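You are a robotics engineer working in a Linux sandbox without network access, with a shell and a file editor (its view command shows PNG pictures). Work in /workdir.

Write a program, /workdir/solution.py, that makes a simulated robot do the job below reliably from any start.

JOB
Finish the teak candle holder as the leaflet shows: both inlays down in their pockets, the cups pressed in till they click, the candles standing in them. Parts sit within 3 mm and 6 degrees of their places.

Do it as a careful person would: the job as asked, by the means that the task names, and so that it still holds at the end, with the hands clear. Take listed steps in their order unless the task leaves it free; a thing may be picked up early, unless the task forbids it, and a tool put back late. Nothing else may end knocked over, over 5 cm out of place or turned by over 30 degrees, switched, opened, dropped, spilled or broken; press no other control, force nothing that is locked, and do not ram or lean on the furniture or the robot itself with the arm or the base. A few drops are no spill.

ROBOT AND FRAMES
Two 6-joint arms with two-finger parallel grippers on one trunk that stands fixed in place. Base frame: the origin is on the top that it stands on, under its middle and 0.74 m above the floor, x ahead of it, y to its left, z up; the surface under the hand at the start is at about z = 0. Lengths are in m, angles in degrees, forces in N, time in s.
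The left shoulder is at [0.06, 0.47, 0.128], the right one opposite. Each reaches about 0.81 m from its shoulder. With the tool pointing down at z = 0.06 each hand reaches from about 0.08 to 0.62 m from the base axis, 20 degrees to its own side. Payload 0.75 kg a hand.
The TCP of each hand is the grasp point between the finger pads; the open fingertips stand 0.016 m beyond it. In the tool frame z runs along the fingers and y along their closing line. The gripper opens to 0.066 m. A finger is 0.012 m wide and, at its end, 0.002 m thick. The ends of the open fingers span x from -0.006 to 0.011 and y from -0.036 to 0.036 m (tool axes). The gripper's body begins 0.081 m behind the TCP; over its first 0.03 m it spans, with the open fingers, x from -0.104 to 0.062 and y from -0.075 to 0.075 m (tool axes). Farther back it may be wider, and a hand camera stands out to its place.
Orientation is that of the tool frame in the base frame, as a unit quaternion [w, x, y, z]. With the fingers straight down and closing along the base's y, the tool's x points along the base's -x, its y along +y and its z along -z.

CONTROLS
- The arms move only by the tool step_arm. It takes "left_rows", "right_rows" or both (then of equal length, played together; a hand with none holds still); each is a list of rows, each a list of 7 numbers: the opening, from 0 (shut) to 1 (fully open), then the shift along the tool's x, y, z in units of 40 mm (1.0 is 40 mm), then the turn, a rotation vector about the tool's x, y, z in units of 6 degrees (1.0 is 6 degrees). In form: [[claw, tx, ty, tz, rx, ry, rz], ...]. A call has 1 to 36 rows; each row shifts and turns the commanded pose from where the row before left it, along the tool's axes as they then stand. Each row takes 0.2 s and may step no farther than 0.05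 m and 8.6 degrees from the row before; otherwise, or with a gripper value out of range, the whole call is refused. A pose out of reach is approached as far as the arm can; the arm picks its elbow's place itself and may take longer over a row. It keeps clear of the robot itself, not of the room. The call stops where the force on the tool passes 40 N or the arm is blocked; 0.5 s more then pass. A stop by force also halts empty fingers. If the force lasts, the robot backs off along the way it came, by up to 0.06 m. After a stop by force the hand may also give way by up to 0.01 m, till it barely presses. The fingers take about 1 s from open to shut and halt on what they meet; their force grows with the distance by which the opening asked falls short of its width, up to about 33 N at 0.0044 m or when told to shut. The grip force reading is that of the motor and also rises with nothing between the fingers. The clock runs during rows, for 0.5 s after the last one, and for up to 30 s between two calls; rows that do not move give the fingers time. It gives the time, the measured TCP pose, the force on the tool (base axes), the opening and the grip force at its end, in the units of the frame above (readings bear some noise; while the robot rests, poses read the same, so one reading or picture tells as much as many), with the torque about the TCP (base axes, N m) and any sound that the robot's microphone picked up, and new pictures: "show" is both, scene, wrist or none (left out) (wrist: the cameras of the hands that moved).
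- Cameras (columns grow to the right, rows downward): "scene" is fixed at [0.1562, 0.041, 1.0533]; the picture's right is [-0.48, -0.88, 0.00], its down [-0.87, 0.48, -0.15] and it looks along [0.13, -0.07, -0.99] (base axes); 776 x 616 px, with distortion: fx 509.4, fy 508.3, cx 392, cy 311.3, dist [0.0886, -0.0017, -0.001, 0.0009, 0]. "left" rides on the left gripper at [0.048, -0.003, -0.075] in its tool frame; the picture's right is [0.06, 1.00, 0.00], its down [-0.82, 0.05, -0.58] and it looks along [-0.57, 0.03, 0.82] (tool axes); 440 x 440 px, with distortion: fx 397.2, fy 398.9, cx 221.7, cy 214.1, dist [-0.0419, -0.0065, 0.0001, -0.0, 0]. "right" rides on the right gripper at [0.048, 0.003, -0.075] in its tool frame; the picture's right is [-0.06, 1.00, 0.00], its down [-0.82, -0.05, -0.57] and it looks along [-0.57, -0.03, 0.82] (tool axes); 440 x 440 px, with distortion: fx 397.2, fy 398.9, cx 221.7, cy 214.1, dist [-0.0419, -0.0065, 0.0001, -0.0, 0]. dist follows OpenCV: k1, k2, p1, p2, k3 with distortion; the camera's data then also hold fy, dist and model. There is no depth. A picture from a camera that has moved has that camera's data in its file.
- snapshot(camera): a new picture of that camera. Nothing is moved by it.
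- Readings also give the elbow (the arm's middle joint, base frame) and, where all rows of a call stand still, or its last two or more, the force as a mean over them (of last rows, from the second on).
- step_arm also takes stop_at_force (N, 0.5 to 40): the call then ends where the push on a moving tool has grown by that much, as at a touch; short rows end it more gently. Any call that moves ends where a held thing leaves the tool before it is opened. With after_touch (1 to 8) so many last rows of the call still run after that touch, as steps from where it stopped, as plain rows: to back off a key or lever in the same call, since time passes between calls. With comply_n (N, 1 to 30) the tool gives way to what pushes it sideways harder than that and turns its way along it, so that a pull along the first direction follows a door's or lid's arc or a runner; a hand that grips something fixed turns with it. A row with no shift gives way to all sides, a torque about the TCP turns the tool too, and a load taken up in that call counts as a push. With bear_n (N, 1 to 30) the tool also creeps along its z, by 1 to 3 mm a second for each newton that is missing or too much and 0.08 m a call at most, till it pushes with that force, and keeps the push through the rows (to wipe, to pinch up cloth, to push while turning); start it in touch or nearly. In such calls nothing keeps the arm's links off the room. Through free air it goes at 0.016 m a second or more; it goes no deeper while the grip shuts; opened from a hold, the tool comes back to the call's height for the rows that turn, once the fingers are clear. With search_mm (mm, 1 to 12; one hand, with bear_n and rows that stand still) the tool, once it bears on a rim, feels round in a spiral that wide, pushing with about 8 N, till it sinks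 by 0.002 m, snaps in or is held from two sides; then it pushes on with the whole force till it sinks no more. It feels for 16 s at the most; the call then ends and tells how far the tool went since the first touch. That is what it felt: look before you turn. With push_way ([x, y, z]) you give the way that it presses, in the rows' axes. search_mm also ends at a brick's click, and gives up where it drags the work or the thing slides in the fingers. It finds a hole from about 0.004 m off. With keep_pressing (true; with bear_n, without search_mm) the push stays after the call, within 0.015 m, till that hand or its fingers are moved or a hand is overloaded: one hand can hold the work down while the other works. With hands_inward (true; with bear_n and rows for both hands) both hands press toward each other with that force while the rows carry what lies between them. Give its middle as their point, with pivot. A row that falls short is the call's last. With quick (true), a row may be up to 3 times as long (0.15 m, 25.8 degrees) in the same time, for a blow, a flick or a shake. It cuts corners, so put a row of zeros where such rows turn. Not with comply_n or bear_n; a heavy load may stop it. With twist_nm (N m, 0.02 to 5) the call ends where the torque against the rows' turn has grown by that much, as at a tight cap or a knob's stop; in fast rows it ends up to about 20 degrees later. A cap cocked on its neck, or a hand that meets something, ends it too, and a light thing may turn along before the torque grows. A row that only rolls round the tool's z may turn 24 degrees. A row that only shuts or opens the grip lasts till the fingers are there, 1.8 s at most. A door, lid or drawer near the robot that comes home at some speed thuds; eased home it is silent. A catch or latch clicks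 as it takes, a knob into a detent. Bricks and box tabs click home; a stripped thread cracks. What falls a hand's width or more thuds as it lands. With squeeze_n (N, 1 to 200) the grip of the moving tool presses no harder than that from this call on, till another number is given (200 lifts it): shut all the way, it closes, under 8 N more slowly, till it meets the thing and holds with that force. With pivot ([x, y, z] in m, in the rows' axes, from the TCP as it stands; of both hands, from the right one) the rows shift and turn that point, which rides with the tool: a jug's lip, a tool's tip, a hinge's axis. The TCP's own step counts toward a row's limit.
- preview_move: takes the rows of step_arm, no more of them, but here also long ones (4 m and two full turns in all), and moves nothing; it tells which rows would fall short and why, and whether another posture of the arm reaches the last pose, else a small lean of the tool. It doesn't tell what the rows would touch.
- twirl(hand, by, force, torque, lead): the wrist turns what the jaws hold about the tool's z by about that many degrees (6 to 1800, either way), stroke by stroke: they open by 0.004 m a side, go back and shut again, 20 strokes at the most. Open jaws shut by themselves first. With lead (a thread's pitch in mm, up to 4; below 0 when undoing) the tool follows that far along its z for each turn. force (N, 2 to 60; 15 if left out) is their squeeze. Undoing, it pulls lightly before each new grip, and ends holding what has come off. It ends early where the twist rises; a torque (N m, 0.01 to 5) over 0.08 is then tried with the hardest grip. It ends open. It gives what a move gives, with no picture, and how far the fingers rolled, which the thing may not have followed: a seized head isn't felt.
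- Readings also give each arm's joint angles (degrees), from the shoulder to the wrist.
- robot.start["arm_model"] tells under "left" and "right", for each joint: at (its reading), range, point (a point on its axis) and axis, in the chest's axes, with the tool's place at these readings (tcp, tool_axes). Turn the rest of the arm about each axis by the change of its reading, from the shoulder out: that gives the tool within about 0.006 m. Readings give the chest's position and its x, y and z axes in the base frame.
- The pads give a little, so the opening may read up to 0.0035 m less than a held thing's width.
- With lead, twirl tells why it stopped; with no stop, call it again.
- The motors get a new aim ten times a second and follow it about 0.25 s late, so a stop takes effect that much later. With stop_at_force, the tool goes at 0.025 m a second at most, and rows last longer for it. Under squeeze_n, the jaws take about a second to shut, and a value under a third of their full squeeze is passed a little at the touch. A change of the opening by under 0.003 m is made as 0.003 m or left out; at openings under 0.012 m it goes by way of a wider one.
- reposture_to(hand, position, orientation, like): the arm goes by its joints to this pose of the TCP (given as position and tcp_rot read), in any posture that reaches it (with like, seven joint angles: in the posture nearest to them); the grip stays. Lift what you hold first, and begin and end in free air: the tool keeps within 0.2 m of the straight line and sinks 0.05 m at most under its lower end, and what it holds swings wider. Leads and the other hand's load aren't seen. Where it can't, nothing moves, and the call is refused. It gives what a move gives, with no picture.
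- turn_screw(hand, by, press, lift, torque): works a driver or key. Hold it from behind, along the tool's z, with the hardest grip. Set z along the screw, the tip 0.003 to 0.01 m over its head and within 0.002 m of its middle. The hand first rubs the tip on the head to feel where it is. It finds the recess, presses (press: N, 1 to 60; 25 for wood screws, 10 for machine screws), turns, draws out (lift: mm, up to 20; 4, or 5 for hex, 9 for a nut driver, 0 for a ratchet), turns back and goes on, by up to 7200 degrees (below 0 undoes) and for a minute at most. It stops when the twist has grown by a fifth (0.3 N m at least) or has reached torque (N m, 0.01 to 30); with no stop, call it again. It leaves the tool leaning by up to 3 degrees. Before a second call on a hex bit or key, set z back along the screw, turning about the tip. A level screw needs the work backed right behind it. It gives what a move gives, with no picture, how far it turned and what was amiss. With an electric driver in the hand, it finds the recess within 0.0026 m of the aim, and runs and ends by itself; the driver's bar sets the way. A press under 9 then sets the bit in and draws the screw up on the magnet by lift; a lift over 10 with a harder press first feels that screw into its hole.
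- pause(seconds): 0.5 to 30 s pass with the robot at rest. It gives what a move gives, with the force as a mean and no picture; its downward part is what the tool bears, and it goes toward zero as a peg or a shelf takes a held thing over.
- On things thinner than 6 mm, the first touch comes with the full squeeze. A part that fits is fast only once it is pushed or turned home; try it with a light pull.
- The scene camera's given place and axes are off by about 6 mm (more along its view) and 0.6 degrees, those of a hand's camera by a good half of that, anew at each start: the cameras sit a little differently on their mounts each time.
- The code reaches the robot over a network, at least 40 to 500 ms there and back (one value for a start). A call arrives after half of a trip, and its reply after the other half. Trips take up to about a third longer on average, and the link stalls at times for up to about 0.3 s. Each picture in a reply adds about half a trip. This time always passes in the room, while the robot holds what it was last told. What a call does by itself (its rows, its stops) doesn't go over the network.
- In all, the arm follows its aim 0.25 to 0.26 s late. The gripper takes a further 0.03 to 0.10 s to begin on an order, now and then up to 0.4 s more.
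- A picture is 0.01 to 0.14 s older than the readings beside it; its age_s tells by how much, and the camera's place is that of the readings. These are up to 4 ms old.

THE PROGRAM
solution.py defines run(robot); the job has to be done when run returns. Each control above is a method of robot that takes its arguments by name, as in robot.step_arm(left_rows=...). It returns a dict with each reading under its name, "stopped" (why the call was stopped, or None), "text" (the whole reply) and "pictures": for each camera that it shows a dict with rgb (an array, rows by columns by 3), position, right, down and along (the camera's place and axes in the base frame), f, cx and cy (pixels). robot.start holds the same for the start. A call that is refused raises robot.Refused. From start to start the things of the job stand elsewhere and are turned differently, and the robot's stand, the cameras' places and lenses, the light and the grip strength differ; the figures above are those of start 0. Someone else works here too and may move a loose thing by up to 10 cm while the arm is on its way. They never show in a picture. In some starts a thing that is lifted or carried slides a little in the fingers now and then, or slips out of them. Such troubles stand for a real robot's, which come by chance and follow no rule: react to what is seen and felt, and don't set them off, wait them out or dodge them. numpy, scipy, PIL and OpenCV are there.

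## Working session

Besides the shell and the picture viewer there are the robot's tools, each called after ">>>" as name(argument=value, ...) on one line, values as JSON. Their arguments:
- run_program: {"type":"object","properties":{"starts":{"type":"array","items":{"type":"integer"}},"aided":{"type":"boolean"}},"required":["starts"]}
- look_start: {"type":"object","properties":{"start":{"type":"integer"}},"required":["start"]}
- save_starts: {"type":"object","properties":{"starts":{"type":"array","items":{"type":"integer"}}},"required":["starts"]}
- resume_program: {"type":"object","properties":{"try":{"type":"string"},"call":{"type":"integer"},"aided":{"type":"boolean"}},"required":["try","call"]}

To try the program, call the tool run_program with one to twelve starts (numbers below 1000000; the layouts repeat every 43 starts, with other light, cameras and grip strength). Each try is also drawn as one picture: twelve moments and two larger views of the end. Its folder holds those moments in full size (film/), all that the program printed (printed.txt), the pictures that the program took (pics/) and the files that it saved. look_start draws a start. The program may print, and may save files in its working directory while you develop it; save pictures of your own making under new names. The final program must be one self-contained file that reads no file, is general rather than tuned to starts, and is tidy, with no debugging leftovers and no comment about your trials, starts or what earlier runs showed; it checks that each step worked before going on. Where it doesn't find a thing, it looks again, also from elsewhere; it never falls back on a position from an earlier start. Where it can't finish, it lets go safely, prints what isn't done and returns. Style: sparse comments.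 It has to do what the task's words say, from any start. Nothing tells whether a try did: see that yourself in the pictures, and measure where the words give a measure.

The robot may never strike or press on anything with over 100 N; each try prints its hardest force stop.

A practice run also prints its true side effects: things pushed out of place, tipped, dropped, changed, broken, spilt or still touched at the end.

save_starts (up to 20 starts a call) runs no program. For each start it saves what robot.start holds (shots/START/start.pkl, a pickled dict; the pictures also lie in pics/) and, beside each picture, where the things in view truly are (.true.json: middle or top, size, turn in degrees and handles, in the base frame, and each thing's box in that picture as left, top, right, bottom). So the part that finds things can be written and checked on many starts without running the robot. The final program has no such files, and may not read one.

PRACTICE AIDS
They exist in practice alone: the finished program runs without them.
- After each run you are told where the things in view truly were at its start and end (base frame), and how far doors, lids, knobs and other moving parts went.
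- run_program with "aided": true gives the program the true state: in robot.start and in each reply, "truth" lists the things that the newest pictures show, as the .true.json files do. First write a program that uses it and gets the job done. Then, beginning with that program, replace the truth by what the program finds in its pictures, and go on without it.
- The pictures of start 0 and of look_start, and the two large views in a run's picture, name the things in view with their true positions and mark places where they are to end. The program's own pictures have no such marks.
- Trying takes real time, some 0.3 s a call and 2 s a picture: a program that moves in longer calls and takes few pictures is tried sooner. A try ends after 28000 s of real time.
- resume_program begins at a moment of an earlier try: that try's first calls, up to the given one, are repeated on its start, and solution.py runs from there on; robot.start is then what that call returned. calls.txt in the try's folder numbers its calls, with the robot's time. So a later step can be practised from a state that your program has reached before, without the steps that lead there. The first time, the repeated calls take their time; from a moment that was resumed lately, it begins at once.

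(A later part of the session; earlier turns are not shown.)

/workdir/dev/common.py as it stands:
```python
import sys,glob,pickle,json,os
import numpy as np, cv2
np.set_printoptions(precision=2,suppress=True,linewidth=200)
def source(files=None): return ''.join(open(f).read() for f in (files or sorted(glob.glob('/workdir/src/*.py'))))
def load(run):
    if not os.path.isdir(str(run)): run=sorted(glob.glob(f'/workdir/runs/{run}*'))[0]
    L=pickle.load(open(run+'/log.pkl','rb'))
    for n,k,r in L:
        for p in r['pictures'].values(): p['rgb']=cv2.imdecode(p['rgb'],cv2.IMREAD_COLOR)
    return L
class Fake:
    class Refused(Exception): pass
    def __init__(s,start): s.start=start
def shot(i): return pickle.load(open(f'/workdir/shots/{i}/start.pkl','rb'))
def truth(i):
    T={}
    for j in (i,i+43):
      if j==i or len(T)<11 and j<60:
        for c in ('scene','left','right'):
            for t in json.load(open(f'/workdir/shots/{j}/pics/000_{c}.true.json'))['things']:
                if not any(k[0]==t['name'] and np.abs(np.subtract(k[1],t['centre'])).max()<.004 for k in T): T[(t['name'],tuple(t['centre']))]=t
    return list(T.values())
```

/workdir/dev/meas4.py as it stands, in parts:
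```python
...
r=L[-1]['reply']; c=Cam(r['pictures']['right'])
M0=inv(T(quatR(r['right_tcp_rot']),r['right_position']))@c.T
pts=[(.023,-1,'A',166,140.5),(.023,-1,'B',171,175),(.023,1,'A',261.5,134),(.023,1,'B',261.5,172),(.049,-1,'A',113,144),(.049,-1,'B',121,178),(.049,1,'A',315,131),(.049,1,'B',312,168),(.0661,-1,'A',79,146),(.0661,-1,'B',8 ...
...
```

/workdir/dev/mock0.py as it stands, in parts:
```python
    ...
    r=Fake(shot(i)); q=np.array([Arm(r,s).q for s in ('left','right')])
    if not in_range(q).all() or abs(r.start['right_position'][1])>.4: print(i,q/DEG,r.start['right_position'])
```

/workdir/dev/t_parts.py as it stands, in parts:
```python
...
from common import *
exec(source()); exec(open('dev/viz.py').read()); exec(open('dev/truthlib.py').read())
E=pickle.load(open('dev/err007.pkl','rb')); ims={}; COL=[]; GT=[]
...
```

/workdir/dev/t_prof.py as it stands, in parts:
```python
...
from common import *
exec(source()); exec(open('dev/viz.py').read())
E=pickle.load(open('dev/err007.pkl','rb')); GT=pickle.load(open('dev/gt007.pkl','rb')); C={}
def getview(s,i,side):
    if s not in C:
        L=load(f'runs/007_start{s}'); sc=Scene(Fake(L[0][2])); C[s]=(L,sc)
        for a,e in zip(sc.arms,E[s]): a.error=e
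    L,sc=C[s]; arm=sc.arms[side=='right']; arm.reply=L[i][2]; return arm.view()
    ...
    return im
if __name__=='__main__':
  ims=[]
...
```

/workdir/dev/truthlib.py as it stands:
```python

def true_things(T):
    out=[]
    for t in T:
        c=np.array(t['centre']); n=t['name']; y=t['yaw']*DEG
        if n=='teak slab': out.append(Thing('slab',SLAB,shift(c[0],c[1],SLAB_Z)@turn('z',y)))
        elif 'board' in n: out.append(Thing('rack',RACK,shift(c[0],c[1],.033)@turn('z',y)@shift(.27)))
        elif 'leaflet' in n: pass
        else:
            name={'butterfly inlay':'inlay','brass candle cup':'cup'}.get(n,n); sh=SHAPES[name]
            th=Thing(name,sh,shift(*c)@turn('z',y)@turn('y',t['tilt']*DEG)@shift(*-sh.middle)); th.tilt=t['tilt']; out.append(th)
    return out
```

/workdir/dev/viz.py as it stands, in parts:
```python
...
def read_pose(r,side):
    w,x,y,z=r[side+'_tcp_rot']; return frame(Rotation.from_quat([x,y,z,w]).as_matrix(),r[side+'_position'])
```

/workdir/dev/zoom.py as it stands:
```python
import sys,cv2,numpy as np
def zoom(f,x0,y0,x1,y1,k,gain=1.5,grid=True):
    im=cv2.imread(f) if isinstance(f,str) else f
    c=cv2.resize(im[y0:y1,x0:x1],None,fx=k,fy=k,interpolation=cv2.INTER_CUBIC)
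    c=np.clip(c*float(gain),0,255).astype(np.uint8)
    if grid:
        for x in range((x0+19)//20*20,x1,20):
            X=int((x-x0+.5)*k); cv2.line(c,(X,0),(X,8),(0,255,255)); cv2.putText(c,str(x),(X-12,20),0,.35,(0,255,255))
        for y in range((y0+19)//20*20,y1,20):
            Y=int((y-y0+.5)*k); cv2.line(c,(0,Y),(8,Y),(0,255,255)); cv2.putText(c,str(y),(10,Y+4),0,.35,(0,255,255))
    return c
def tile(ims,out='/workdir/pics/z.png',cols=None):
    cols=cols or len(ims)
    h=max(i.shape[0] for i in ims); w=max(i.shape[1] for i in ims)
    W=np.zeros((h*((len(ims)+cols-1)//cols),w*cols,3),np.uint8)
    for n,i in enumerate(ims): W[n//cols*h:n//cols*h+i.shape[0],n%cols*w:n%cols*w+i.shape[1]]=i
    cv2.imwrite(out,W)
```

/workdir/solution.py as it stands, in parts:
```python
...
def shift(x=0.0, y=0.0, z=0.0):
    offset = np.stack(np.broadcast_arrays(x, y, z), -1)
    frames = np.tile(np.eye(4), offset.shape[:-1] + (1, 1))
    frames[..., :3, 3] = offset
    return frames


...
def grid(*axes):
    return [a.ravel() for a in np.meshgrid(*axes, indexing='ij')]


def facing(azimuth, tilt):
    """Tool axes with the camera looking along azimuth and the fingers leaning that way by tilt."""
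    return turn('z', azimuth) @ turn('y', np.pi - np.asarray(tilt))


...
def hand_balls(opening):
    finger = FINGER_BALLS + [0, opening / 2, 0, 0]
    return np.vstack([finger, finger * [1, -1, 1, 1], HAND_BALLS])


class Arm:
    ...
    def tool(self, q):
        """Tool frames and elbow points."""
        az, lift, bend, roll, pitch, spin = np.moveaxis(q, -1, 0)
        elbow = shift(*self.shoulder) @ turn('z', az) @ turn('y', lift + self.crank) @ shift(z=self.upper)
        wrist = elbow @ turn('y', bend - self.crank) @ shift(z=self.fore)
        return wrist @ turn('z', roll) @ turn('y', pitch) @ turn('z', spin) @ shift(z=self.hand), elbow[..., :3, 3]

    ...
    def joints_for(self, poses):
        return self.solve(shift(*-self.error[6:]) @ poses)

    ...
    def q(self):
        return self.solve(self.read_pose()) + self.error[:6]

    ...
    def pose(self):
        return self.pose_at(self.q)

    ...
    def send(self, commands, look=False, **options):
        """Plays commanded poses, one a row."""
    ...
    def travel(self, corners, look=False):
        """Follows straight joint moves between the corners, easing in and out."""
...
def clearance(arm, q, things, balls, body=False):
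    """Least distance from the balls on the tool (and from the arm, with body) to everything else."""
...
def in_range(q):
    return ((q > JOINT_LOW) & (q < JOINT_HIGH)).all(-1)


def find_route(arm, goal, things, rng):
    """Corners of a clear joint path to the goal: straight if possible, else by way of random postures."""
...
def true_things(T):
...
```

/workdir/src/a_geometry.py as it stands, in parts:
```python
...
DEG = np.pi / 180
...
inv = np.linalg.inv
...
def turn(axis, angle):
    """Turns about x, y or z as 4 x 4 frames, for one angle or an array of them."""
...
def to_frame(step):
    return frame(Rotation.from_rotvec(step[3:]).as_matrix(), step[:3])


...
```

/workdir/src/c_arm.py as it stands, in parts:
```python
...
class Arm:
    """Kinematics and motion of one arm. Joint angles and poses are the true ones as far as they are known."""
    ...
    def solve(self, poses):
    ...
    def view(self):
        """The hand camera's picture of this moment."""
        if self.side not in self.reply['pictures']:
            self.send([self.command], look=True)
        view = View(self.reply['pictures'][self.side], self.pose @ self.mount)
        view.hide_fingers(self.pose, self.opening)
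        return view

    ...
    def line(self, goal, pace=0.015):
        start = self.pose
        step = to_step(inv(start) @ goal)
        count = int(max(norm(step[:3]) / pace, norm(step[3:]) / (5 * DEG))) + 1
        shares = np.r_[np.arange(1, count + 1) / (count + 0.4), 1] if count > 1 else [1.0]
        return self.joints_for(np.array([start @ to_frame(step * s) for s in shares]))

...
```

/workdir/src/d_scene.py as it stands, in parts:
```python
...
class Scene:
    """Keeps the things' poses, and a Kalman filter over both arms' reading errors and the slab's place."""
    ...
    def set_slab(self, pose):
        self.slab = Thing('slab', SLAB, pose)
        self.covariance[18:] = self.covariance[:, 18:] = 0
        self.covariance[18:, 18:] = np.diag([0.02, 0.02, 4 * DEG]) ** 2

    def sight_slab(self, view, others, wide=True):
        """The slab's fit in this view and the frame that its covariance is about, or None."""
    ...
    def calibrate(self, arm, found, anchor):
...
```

View /workdir/pics/z.png

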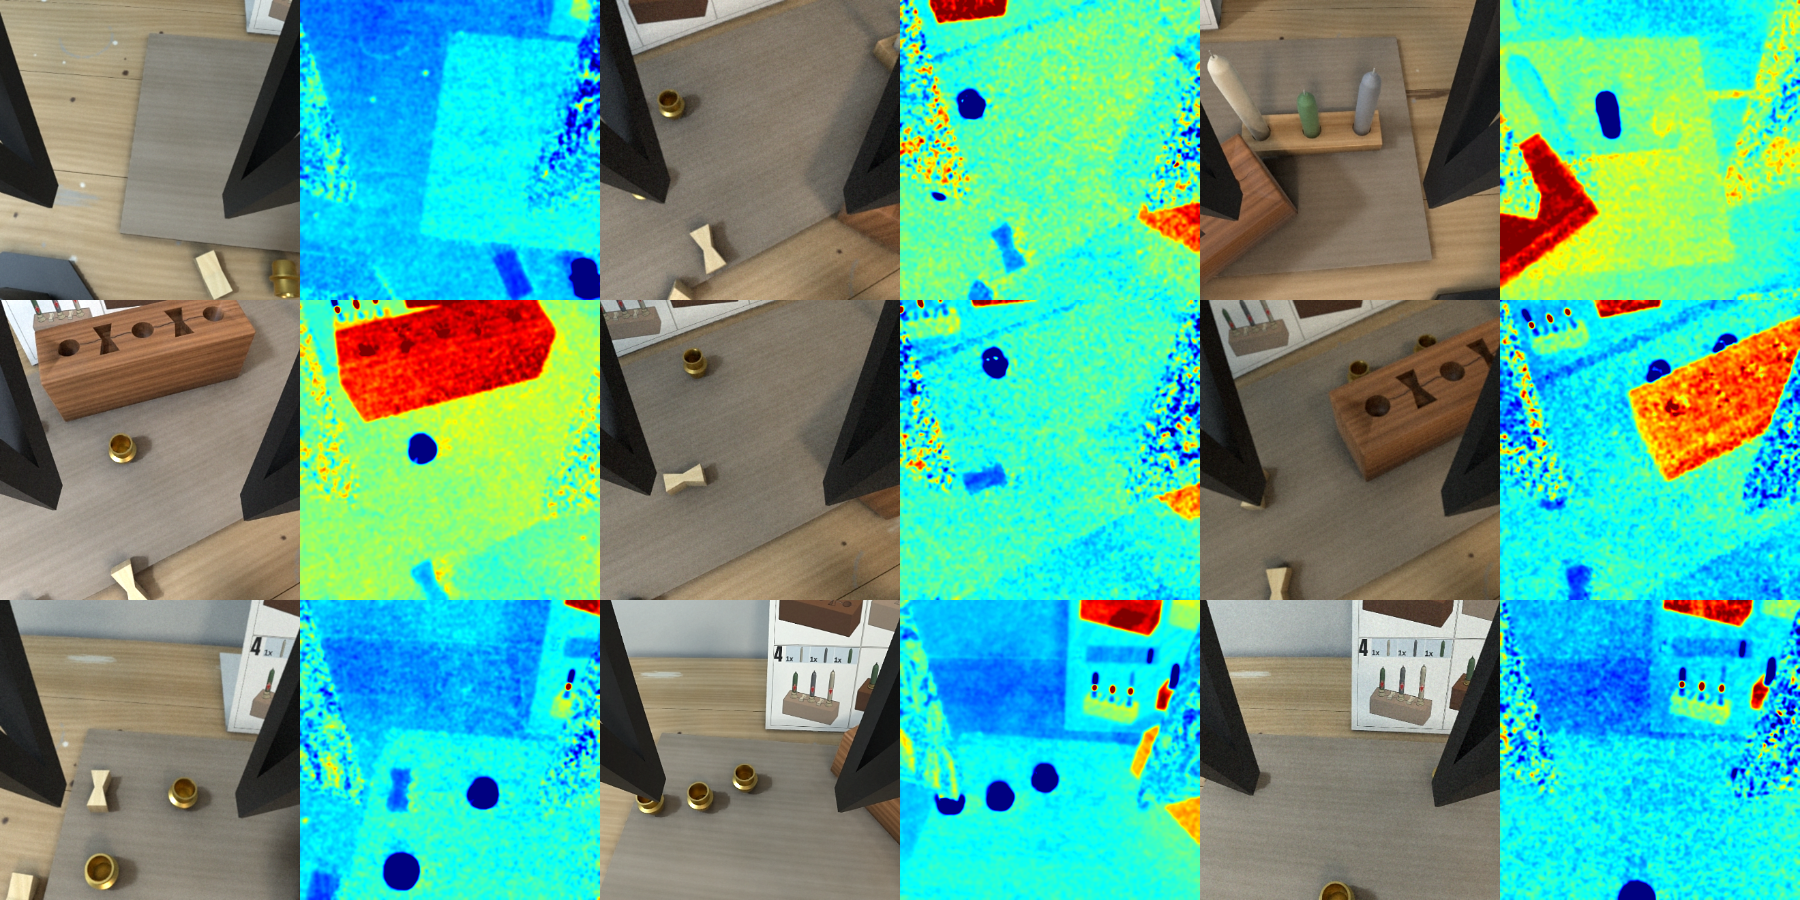

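```bash
cd /workdir
cat > dev/t_stic.py <<'E'
import sys; sys.path.insert(0,'dev')
from common import *
exec(source()); exec(open('dev/viz.py').read())
def replay(L,side):
    arm=Arm(Fake(L[0][2]),side); cmd=read_pose(L[0][2],side); out=[]
    for i,(n,k,r) in enumerate(L[1:],1):
        rows=k.get(side+'_rows')
        if not rows: continue
        for w in rows: cmd=cmd@to_frame(np.r_[np.array(w[1:4])*.04,np.array(w[4:])*6*DEG])
        out.append((i,len(rows),arm.solve(cmd),arm.solve(read_pose(r,side))))
    return out
if __name__=='__main__':
  for s in (3,20,31):
    o=replay(load(f'runs/007_start{s}'),'right'); print(s)
    for a,b in zip(o,o[1:]):
        if b[1]<=2: print(b[0],b[1],'dcmd',(b[2]-a[2])/DEG,'dq',(b[3]-a[3])/DEG,'cmd-q',(b[2]-b[3])/DEG)
E
python3 dev/t_stic.py | sed 's/  */ /g'
```

```text
3
15 1 dcmd [ 0.2 0.23 -0.78 -0.08 0.94 0.82] dq [ 0.2 0.45 -1.12 0.01 1.09 0.2 ] cmd-q [ 0.11 -0.07 0.53 0.11 -0.69 0.21]
16 1 dcmd [ 0.17 0.21 0.93 0.01 -0.42 0.17] dq [ 0.09 0.07 0.97 0.1 -0.98 0.09] cmd-q [ 0.2 0.07 0.5 0.02 -0.13 0.28]
17 1 dcmd [-0.68 -2.16 1.17 0.07 -0.3 -0.67] dq [-0.23 -0.58 0.69 0.03 0.05 -0.23] cmd-q [-0.25 -1.51 0.98 0.06 -0.48 -0.16]
18 1 dcmd [-0.44 1.6 -0.02 0.02 -0.19 -0.44] dq [-0.35 -0.15 0.69 -0. -0.54 -0.23] cmd-q [-0.34 0.23 0.27 0.08 -0.12 -0.37]
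19 1 dcmd [ 0.01 0.63 -2.72 0. 1.35 0.08] dq [-0.03 0.8 -2.61 -0.03 1.65 -0.04] cmd-q [-0.3 0.06 0.15 0.11 -0.43 -0.25]
20 1 dcmd [-0.11 0.51 -0.59 -0.02 -0.37 -0.11] dq [-0.3 0.09 0.03 0.18 -0.82 -0.18] cmd-q [-0.11 0.48 -0.46 -0.1 0.03 -0.18]
21 1 dcmd [ 0.69 -2.4 2.14 0.13 -0.27 0.68] dq [ 0.43 -0.55 0.93 -0.19 -0.1 0.42] cmd-q [ 0.15 -1.37 0.75 0.22 -0.14 0.08]
22 1 dcmd [-0.63 0. 0.77 -0.13 -0.7 -0.63] dq [-0.15 -0.06 0.88 0.03 -0.67 -0.03] cmd-q [-0.33 -1.31 0.63 0.06 -0.18 -0.51]
23 1 dcmd [-0.01 -0.89 1.22 0.02 -0.28 0.07] dq [-0.05 -1.07 1.36 -0.03 -0.45 -0.05] cmd-q [-0.29 -1.13 0.5 0.11 -0.01 -0.39]
24 1 dcmd [ 0.75 -0.45 1.34 -0.02 -0.94 0.75] dq [ 0.19 -0.71 1.7 0. -0.98 0.08] cmd-q [ 0.27 -0.87 0.15 0.09 0.04 0.28]
25 1 dcmd [ 0.28 1.72 -2.14 0. 1.12 0.2 ] dq [ 0.36 0.24 -1.48 -0.03 1.08 0.25] cmd-q [ 0.19 0.6 -0.52 0.12 0.08 0.24]
26 1 dcmd [ 0.05 -1.64 1.99 -0.02 -1.21 -0. ] dq [-0. 0.12 0.83 0.13 -0.73 0. ] cmd-q [ 0.24 -1.15 0.64 -0.03 -0.39 0.23]
20
14 1 dcmd [ 0.21 0.51 -1.65 -0.68 1.18 0.47] dq [ 0.16 0.29 -1.16 -0.16 0.59 0.69] cmd-q [ 0.36 0.04 0.17 -0.16 -0.14 -0.16]
15 1 dcmd [ 0.14 0.09 1.04 -0.07 -0.62 0.12] dq [ 0.12 -0.06 1.03 -0.02 -0.76 0.06] cmd-q [ 0.38 0.19 0.18 -0.2 0. -0.1 ]
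16 1 dcmd [-0.67 -2.62 2.04 0.47 -0.63 -0.84] dq [-0.01 -0.75 1.19 0.07 -0.05 -0.27] cmd-q [-0.28 -1.68 1.03 0.2 -0.58 -0.67]
17 1 dcmd [-0.24 1.78 -1.38 0.11 0.28 -0.33] dq [-0.35 -0.13 0.33 0.35 -0.44 -0.91] cmd-q [-0.17 0.24 -0.68 -0.04 0.14 -0.09]
18 1 dcmd [ 0.62 1.29 -3.27 -0.5 1.96 1.13] dq [ 0.02 1.55 -4.32 -0.34 2.47 1.01] cmd-q [ 0.43 -0.03 0.36 -0.19 -0.37 0.03]
19 1 dcmd [-0.67 0.81 -1.29 -0.05 0.43 0.11] dq [ 0.01 1.12 -1.82 -0.05 0.65 0.26] cmd-q [-0.25 -0.33 0.89 -0.18 -0.59 -0.13]
20 1 dcmd [ 0.77 -2.58 2.85 -0.04 -0.98 -0.67] dq [ 0.01 -1.27 3.04 -0.02 -1.44 -0.5 ] cmd-q [ 0.51 -1.65 0.7 -0.2 -0.13 -0.3 ]
21 1 dcmd [-0.78 -0.24 1.42 0.49 -1. -0.52] dq [ 0.03 -0.09 0.22 0.06 -0.18 -0.37] cmd-q [-0.29 -1.79 1.9 0.23 -0.95 -0.44]
22 1 dcmd [ 0.08 -1.33 1.73 0.05 -0.44 -0.32] dq [-0.02 -1.02 1.75 -0.08 -0.46 -0.15] cmd-q [-0.19 -2.1 1.88 0.35 -0.93 -0.62]
23 1 dcmd [ 0.76 -0.75 2.06 -0.05 -1.23 -0.2 ] dq [ 0.07 -0.61 1.47 0.16 -0.75 -0.15] cmd-q [ 0.5 -2.25 2.48 0.14 -1.41 -0.67]
24 1 dcmd [ 0.21 2.3 -3.35 -0.52 1.61 1.42] dq [ 0.13 -0.11 -0.37 -0.08 0.07 0.23] cmd-q [ 0.58 0.17 -0.51 -0.3 0.12 0.52]
25 1 dcmd [-0.09 -2.46 3.53 0.58 -2.18 -1.33] dq [ 0.01 -0.87 2.63 0.31 -1.76 -0.75] cmd-q [ 0.49 -1.42 0.39 -0.03 -0.3 -0.06]
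31
16 1 dcmd [-0.55 -0.62 0.6 -0.13 0.13 0.04] dq [ 0.04 -0.39 0.23 -0.25 0.23 -0.08] cmd-q [-0.3 -1.51 1.17 0.05 -0.53 -0.14]
17 1 dcmd [-0.07 1.5 0.22 -0.17 -0.52 -0.14] dq [-0.36 -0.08 0.87 0.08 -0.86 -0.35] cmd-q [-0.01 0.08 0.53 -0.21 -0.19 0.07]
18 1 dcmd [ 0.69 0.28 -2.6 0.06 1.63 0.68] dq [ 0.16 0.16 -1.84 -0.15 1.51 0.25] cmd-q [ 0.52 0.2 -0.24 0. -0.06 0.5 ]
19 1 dcmd [-0.71 -1.69 2.27 -0.11 -1.43 -0.62] dq [-0.03 -0.11 1.31 0.01 -1.36 -0.12] cmd-q [-0.16 -1.38 0.73 -0.11 -0.13 -0. ]
20 1 dcmd [ 0.87 -0.26 0.11 0.01 0.54 0.8 ] dq [ 0.09 -0.24 0.28 0.04 0.85 0.2 ] cmd-q [ 0.62 -1.41 0.56 -0.15 -0.44 0.59]
21 1 dcmd [-0.75 0.04 0.92 0.03 -1.06 -0.66] dq [ 0.07 -0.04 0.56 -0.05 -1.09 0.08] cmd-q [-0.2 -1.33 0.92 -0.07 -0.4 -0.15]
22 1 dcmd [ 0.94 -0.28 0.21 -0.04 -0.1 0.94] dq [ 0.35 -0.02 0. -0.09 0.43 0.46] cmd-q [ 0.38 -1.58 1.13 -0.01 -0.93 0.33]
23 1 dcmd [-0.89 -0.03 0.02 -0.07 0.1 -0.86] dq [-0.24 -0.02 0.03 0. -0.18 -0.35] cmd-q [-0.27 -1.58 1.11 -0.08 -0.65 -0.18]
24 1 dcmd [ 0.78 0.06 -1.48 0.01 0.7 0.7 ] dq [ 0.12 0. -0.96 0.09 0.72 0.22] cmd-q [ 0.39 -1.52 0.59 -0.17 -0.67 0.31]
25 1 dcmd [-0.74 -0.66 2.51 0.06 -1.3 -0.65] dq [ 0.01 -0.74 2.12 -0.07 -1.62 0.03] cmd-q [-0.35 -1.44 0.98 -0.03 -0.35 -0.37]
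26 1 dcmd [-0.24 -0.1 0.43 -0.05 -0.4 -0.23] dq [-0.32 -0.26 0.9 -0.08 -0.74 -0.3 ] cmd-q [-0.28 -1.29 0.5 -0.01 -0.01 -0.3 ]
27 1 dcmd [ 0. -0.19 1.17 -0.05 -1. 0.02] dq [-0.04 -0.09 0.97 0.08 -0.8 -0.03] cmd-q [-0.24 -1.38 0.7 -0.14 -0.21 -0.26]
```

```bash
cd /workdir && cat > dev/build.py <<'E'
import sys,glob
args=sys.argv[1:]
files=sorted(glob.glob('/workdir/src/*.py'))
s=''.join(open(f).read() for f in files)
for a in args: s+=open(a if '/' in a else f'/workdir/dev/{a}.py').read()
open('/workdir/solution.py','w').write(s); compile(s,'solution.py','exec'); print(len(s.splitlines()),'lines')
E
cat > dev/e4.py <<'E'

NOTE=[]
def run(robot):
    rng=np.random.default_rng(0)
    L,R=Arm(robot,'left'),Arm(robot,'right')
    things=true_things(robot.start['truth'])
    slab=[t for t in things if t.name=='slab'][0]
    L.travel(find_route(L,L.joints_for(shift(.25,.47,.27)@facing(0,0)),things,rng))
    az,ti=grid(np.arange(0,360,15)*DEG,np.array([0,10])*DEG)
    P=shift(*slab.pose[:3,3]+[0,0,.075])@facing(az,ti); q=R.joints_for(P)
    ok=in_range(q)&(clearance(R,q,things,hand_balls(.066),True)>.025)
    q0=q[np.argmin(np.where(ok,ti+.1*abs(q[:,5]),99))]
    R.travel(find_route(R,q0,things,rng),True)
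    c0=R.solve(R.command)
    def go(tag,ds,look=False):
        R.send(R.tool(c0+np.array(ds)*DEG)[0],look); NOTE.append((tag,np.array(ds[-1]),(R.q-c0)/DEG,R.reply['t']))
    sg=np.array([1,-1,1,1,-1,1.])*[.7,1,1,.7,1,.7]
    for k in list(range(1,25))+list(range(23,-14,-1)): go('stair',[sg*.1*k],k%3==0)
    for k in range(5):
        go('rep',[-sg*a for a in(.7,1.5,2,2,1.6,1.2,.8,.5,.3,.15,.05,0)])
        for j in range(3): go('wait',[sg*0])
    W=np.array([.35,.75,.65,.25,.25,.35])
    for hi,lo,hold in((2.2,.3,1),(1.6,.3,2)):
      for k in range(6):
        d=rng.uniform(-.4,.4,6); n=30//hold
        go('dith%d'%hold,[d+np.sign(sg)*W*a*(-1)**j for j,a in enumerate(np.linspace(hi,lo,n)) for _ in range(hold)]+[d],k<3)
E
python3 dev/build.py truthlib e4 shim
```

```text
839 lines
```

>>> run_program(starts=[0,31], aided=true)

```text
start 0: the program ran to its end; ended at 172 s after 95 calls; force stops 0; side effects: none; picture: runs/008_start0/film.png
truly, at the start (base frame, m): teak slab middle [0.333, -0.075, 0.054], turned -88.0 degrees; butterfly inlay middle [0.391, 0.223, 0.021], turned -140.0 degrees; butterfly inlay middle [0.234, 0.199, 0.021], turned 41.0 degrees; short candle middle [0.362, -0.344, 0.064], turned -88.0 degrees; middling candle middle [0.364, -0.409, 0.079], turned -88.0 degrees; tall candle middle [0.36, -0.279, 0.094], turned -88.0 degrees; brass candle cup middle [0.442, -0.003, 0.028], turned -58.0 degrees; brass candle cup middle [0.194, 0.03, 0.028], turned -95.0 degrees; brass candle cup middle [0.355, 0.296, 0.028], turned 46.0 degrees; candle work board middle [0.353, -0.074, 0.017], turned -88.0 degrees; candle holder leaflet middle [0.661, -0.09, 0.133], turned -92.0 degrees
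truly, at the end (base frame, m): teak slab middle [0.333, -0.075, 0.054], turned -88.0 degrees; butterfly inlay middle [0.391, 0.223, 0.021], turned -140.0 degrees; butterfly inlay middle [0.234, 0.199, 0.021], turned 41.0 degrees; short candle middle [0.362, -0.344, 0.064], turned -88.0 degrees; middling candle middle [0.364, -0.409, 0.079], turned -88.0 degrees; tall candle middle [0.36, -0.279, 0.094], turned -88.0 degrees; brass candle cup middle [0.442, -0.003, 0.028], turned -58.0 degrees; brass candle cup middle [0.194, 0.03, 0.028], turned -95.0 degrees; brass candle cup middle [0.355, 0.296, 0.028], turned 46.0 degrees; candle work board middle [0.353, -0.074, 0.017], turned -88.0 degrees; candle holder leaflet middle [0.661, -0.09, 0.133], turned -92.0 degrees
wall 157 cpu 1 pics 30

start 31: the program ran to its end; ended at 167 s after 95 calls; force stops 0; side effects: none; picture: runs/008_start31/film.png
truly, at the start (base frame, m): teak slab middle [0.334, -0.049, 0.054], turned -93.0 degrees; butterfly inlay middle [0.356, 0.217, 0.021], turned -117.0 degrees; butterfly inlay middle [0.231, 0.235, 0.021], turned -113.0 degrees; short candle middle [0.342, -0.32, 0.064], turned -93.0 degrees; middling candle middle [0.34, -0.385, 0.079], turned -93.0 degrees; tall candle middle [0.345, -0.255, 0.094], turned -93.0 degrees; brass candle cup middle [0.427, -0.091, 0.028], turned 124.0 degrees; brass candle cup middle [0.438, 0.017, 0.028], turned -133.0 degrees; brass candle cup middle [0.384, 0.336, 0.028], turned 3.0 degrees; candle work board middle [0.354, -0.05, 0.017], turned -93.0 degrees; candle holder leaflet middle [0.662, -0.015, 0.133], turned -90.0 degrees
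truly, at the end (base frame, m): teak slab middle [0.334, -0.049, 0.054], turned -93.0 degrees; butterfly inlay middle [0.356, 0.217, 0.021], turned -117.0 degrees; butterfly inlay middle [0.231, 0.235, 0.021], turned -113.0 degrees; short candle middle [0.342, -0.32, 0.064], turned -93.0 degrees; middling candle middle [0.34, -0.385, 0.079], turned -93.0 degrees; tall candle middle [0.345, -0.255, 0.094], turned -93.0 degrees; brass candle cup middle [0.427, -0.091, 0.028], turned 124.0 degrees; brass candle cup middle [0.438, 0.017, 0.028], turned -133.0 degrees; brass candle cup middle [0.384, 0.336, 0.028], turned 3.0 degrees; candle work board middle [0.354, -0.05, 0.017], turned -93.0 degrees; candle holder leaflet middle [0.662, -0.015, 0.133], turned -90.0 degrees
wall 148 cpu 1 pics 30
```

```bash
cd /workdir && cat > dev/plot.py <<'E'
import cv2,numpy as np
def plot(series,w=600,h=300,title='',ylim=None):
    im=np.full((h,w,3),255,np.uint8); cols=[(200,0,0),(0,0,220),(0,150,0),(0,140,220),(150,0,150),(0,0,0)]
    S=[np.asarray(s,float) for s in series]; lo,hi=ylim or (min(np.nanmin(s) for s in S),max(np.nanmax(s) for s in S)); hi+=1e-9
    Y=lambda v:int(h-10-(v-lo)/(hi-lo)*(h-30))
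    st=10**np.floor(np.log10((hi-lo)/2.5)); st*=[1,2,5][int(np.searchsorted([8,16],(hi-lo)/st))]
    for v in np.arange(np.ceil(lo/st),hi/st)*st: cv2.line(im,(30,Y(v)),(w,Y(v)),(225,225,225)); cv2.putText(im,'%g'%round(v,4),(0,Y(v)+4),0,.35,(0,0,0))
    for s,c in zip(S,cols):
        p=[(int(35+i*(w-40)/max(len(s)-1,1)),Y(v)) for i,v in enumerate(s) if np.isfinite(v)]
        cv2.polylines(im,[np.array(p)],False,c,1)
        for q in p: cv2.circle(im,q,2,c,-1)
    cv2.putText(im,title,(40,14),0,.45,(0,0,0)); return im
E
cat > dev/t_e4.py <<'E'
import sys; sys.path.insert(0,'dev')
from common import *; from plot import plot; from zoom import tile
ims=[]
for s in(0,31):
    N=pickle.load(open(f'runs/008_start{s}/note.pkl','rb')); c=np.array([n[1] for n in N]); q=np.array([n[2] for n in N])
    for j in range(6): ims.append(plot([c[:,j],q[:,j],q[:,j]-c[:,j]],620,260,f's{s} j{j} cmd(blue) q(red) q-cmd(green)'))
    for tag in('rep','wait','dith1','dith2'):
        k=np.array([n[0]==tag for n in N]); print(s,tag,(q-c)[k].mean(0),(q-c)[k].std(0))
tile(ims,cols=3)
E
python3 dev/t_e4.py
```

```text
0 rep [-0.2   1.22 -0.57 -0.41  0.32  0.06] [0.07 0.16 0.27 0.1  0.19 0.07]
0 wait [-0.18  1.19 -0.55 -0.41  0.32  0.08] [0.07 0.16 0.27 0.09 0.19 0.07]
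0 dith1 [-0.    0.58 -0.43 -0.09  0.51  0.09] [0.04 0.1  0.09 0.12 0.14 0.22]
0 dith2 [-0.07  0.54 -0.31 -0.1   0.4   0.06] [0.06 0.07 0.2  0.06 0.14 0.19]
31 rep [-0.42  1.51 -0.78 -0.    0.4  -0.19] [0.02 0.18 0.25 0.09 0.16 0.05]
31 wait [-0.41  1.45 -0.73  0.01  0.37 -0.19] [0.02 0.23 0.33 0.08 0.23 0.08]
31 dith1 [-0.18  0.38  0.02  0.2   0.03 -0.18] [0.05 0.06 0.29 0.06 0.15 0.16]
31 dith2 [-0.25  0.46 -0.28  0.36  0.27 -0.14] [0.11 0.1  0.16 0.04 0.14 0.15]
```

View /workdir/pics/z.png

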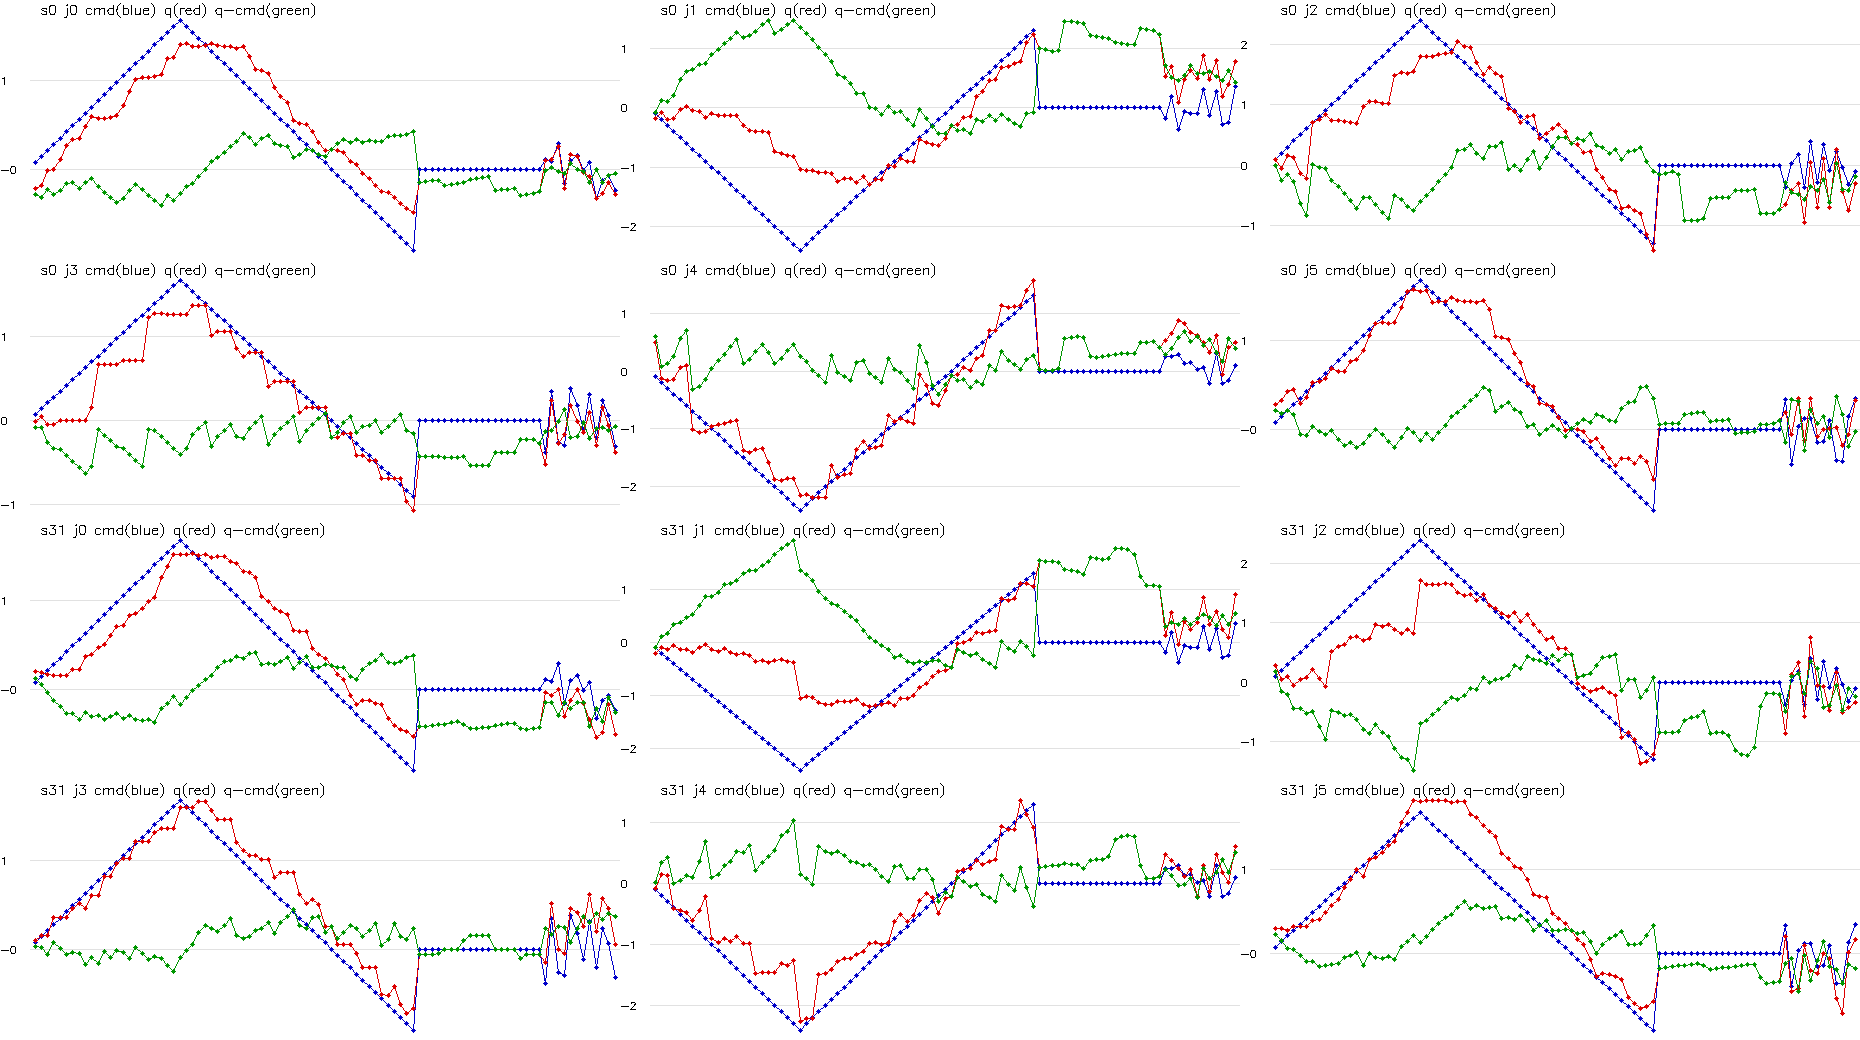

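```bash
cd /workdir && cat > dev/t_e4.py <<'E'
import sys; sys.path.insert(0,'dev')
from common import *; from plot import plot; from zoom import tile
exec(open('dev/t_stic.py').read().split("if __name__")[0]); exec(open('dev/truthlib.py').read())
ims=[]
for s in(0,31):
    L=load(f'runs/008_start{s}'); N=pickle.load(open(f'runs/008_start{s}/note.pkl','rb')); o=replay(L,'right')[-len(N):]
    sc=Scene(Fake(L[0][2])); arm=sc.arms[1]; T=true_things(L[0][2]['truth']); sc.set_slab([t for t in T if t.name=='slab'][0].pose)
    F=turn('z',o[0][2][0]); P0=arm.tool(o[0][2])[0]
    def st(P): return np.r_[(P[:3,3]-P0[:3,3])@F[:3,:3]*1e3, Rotation.from_matrix(P[:3,:3]@P0[:3,:3].T).as_rotvec()@F[:3,:3]/DEG]
    c=np.array([st(arm.tool(e[2])[0]) for e in o]); q=np.array([st(arm.tool(e[3])[0]) for e in o]); cam=[];idx=[]
    for k,e in enumerate(o):
        if 'right' in L[e[0]][2]['pictures']:
            arm.reply=L[e[0]][2]; g=sc.sight_slab(arm.view(),[])
            if not idx:
                sc.calibrate(arm,*g); g=sc.sight_slab(arm.view(),[]); S0=g[0].pose
            cam.append(st(S0@inv(g[0].pose)@arm.pose)-st(arm.pose)); idx.append(k)
    cam=np.array(cam)
    for j,n in enumerate(['radial','tang','z']): ims.append(plot([(q-c)[:,j]],620,230,f's{s} {n} q-cmd mm'))
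    ims.append(plot([(q-c)[:,j] for j in(3,4,5)],620,230,'rot q-cmd: rad(blue) tang(red) z(green)'))
    ims.append(plot([cam[:,j] for j in(0,1,2)],620,230,'cam - reading mm')); ims.append(plot([cam[:,j] for j in(3,4,5)],620,230,'cam - reading deg'))
    for tag in('rep','wait','dith1','dith2'):
        k=np.array([n[0]==tag for n in N]); print(s,tag,(q-c)[k].mean(0),(q-c)[k].std(0))
tile(ims,cols=3)
print(L[20][2]['right_position'],L[20][2]['right_tcp_rot'],L[20][2]['right_joint angles'])
E
python3 dev/t_e4.py
```

```text
0 rep [ 1.74 -3.08 -7.31 -0.4   0.97 -0.25] [0.44 0.27 0.22 0.1  0.09 0.08]
0 wait [ 1.64 -2.93 -7.16 -0.41  0.96 -0.25] [0.45 0.27 0.27 0.09 0.09 0.08]
0 dith1 [ 0.16 -0.33 -2.69 -0.09  0.67 -0.1 ] [0.3  0.26 1.22 0.12 0.14 0.2 ]
0 dith2 [ 0.07 -0.96 -2.92 -0.1   0.63 -0.13] [0.69 0.64 0.97 0.06 0.21 0.17]
31 rep [ 2.13 -3.77 -9.26  0.    1.13 -0.23] [0.6  0.29 0.36 0.09 0.12 0.04]
31 wait [ 2.01 -3.58 -9.01  0.02  1.09 -0.22] [0.62 0.31 0.36 0.08 0.13 0.06]
31 dith1 [ 0.1  -0.92 -3.48  0.2   0.43  0.  ] [0.81 0.53 1.66 0.06 0.23 0.11]
31 dith2 [ 0.3  -0.96 -2.57  0.36  0.44 -0.09] [0.67 1.1  0.51 0.04 0.19 0.13]
[0.3284, -0.04, 0.169] [0.002, -0.498, 0.867, 0.013] [57.5, 30.7, 0.0, 56.8, 1.2, 91.7, -2.2]
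```

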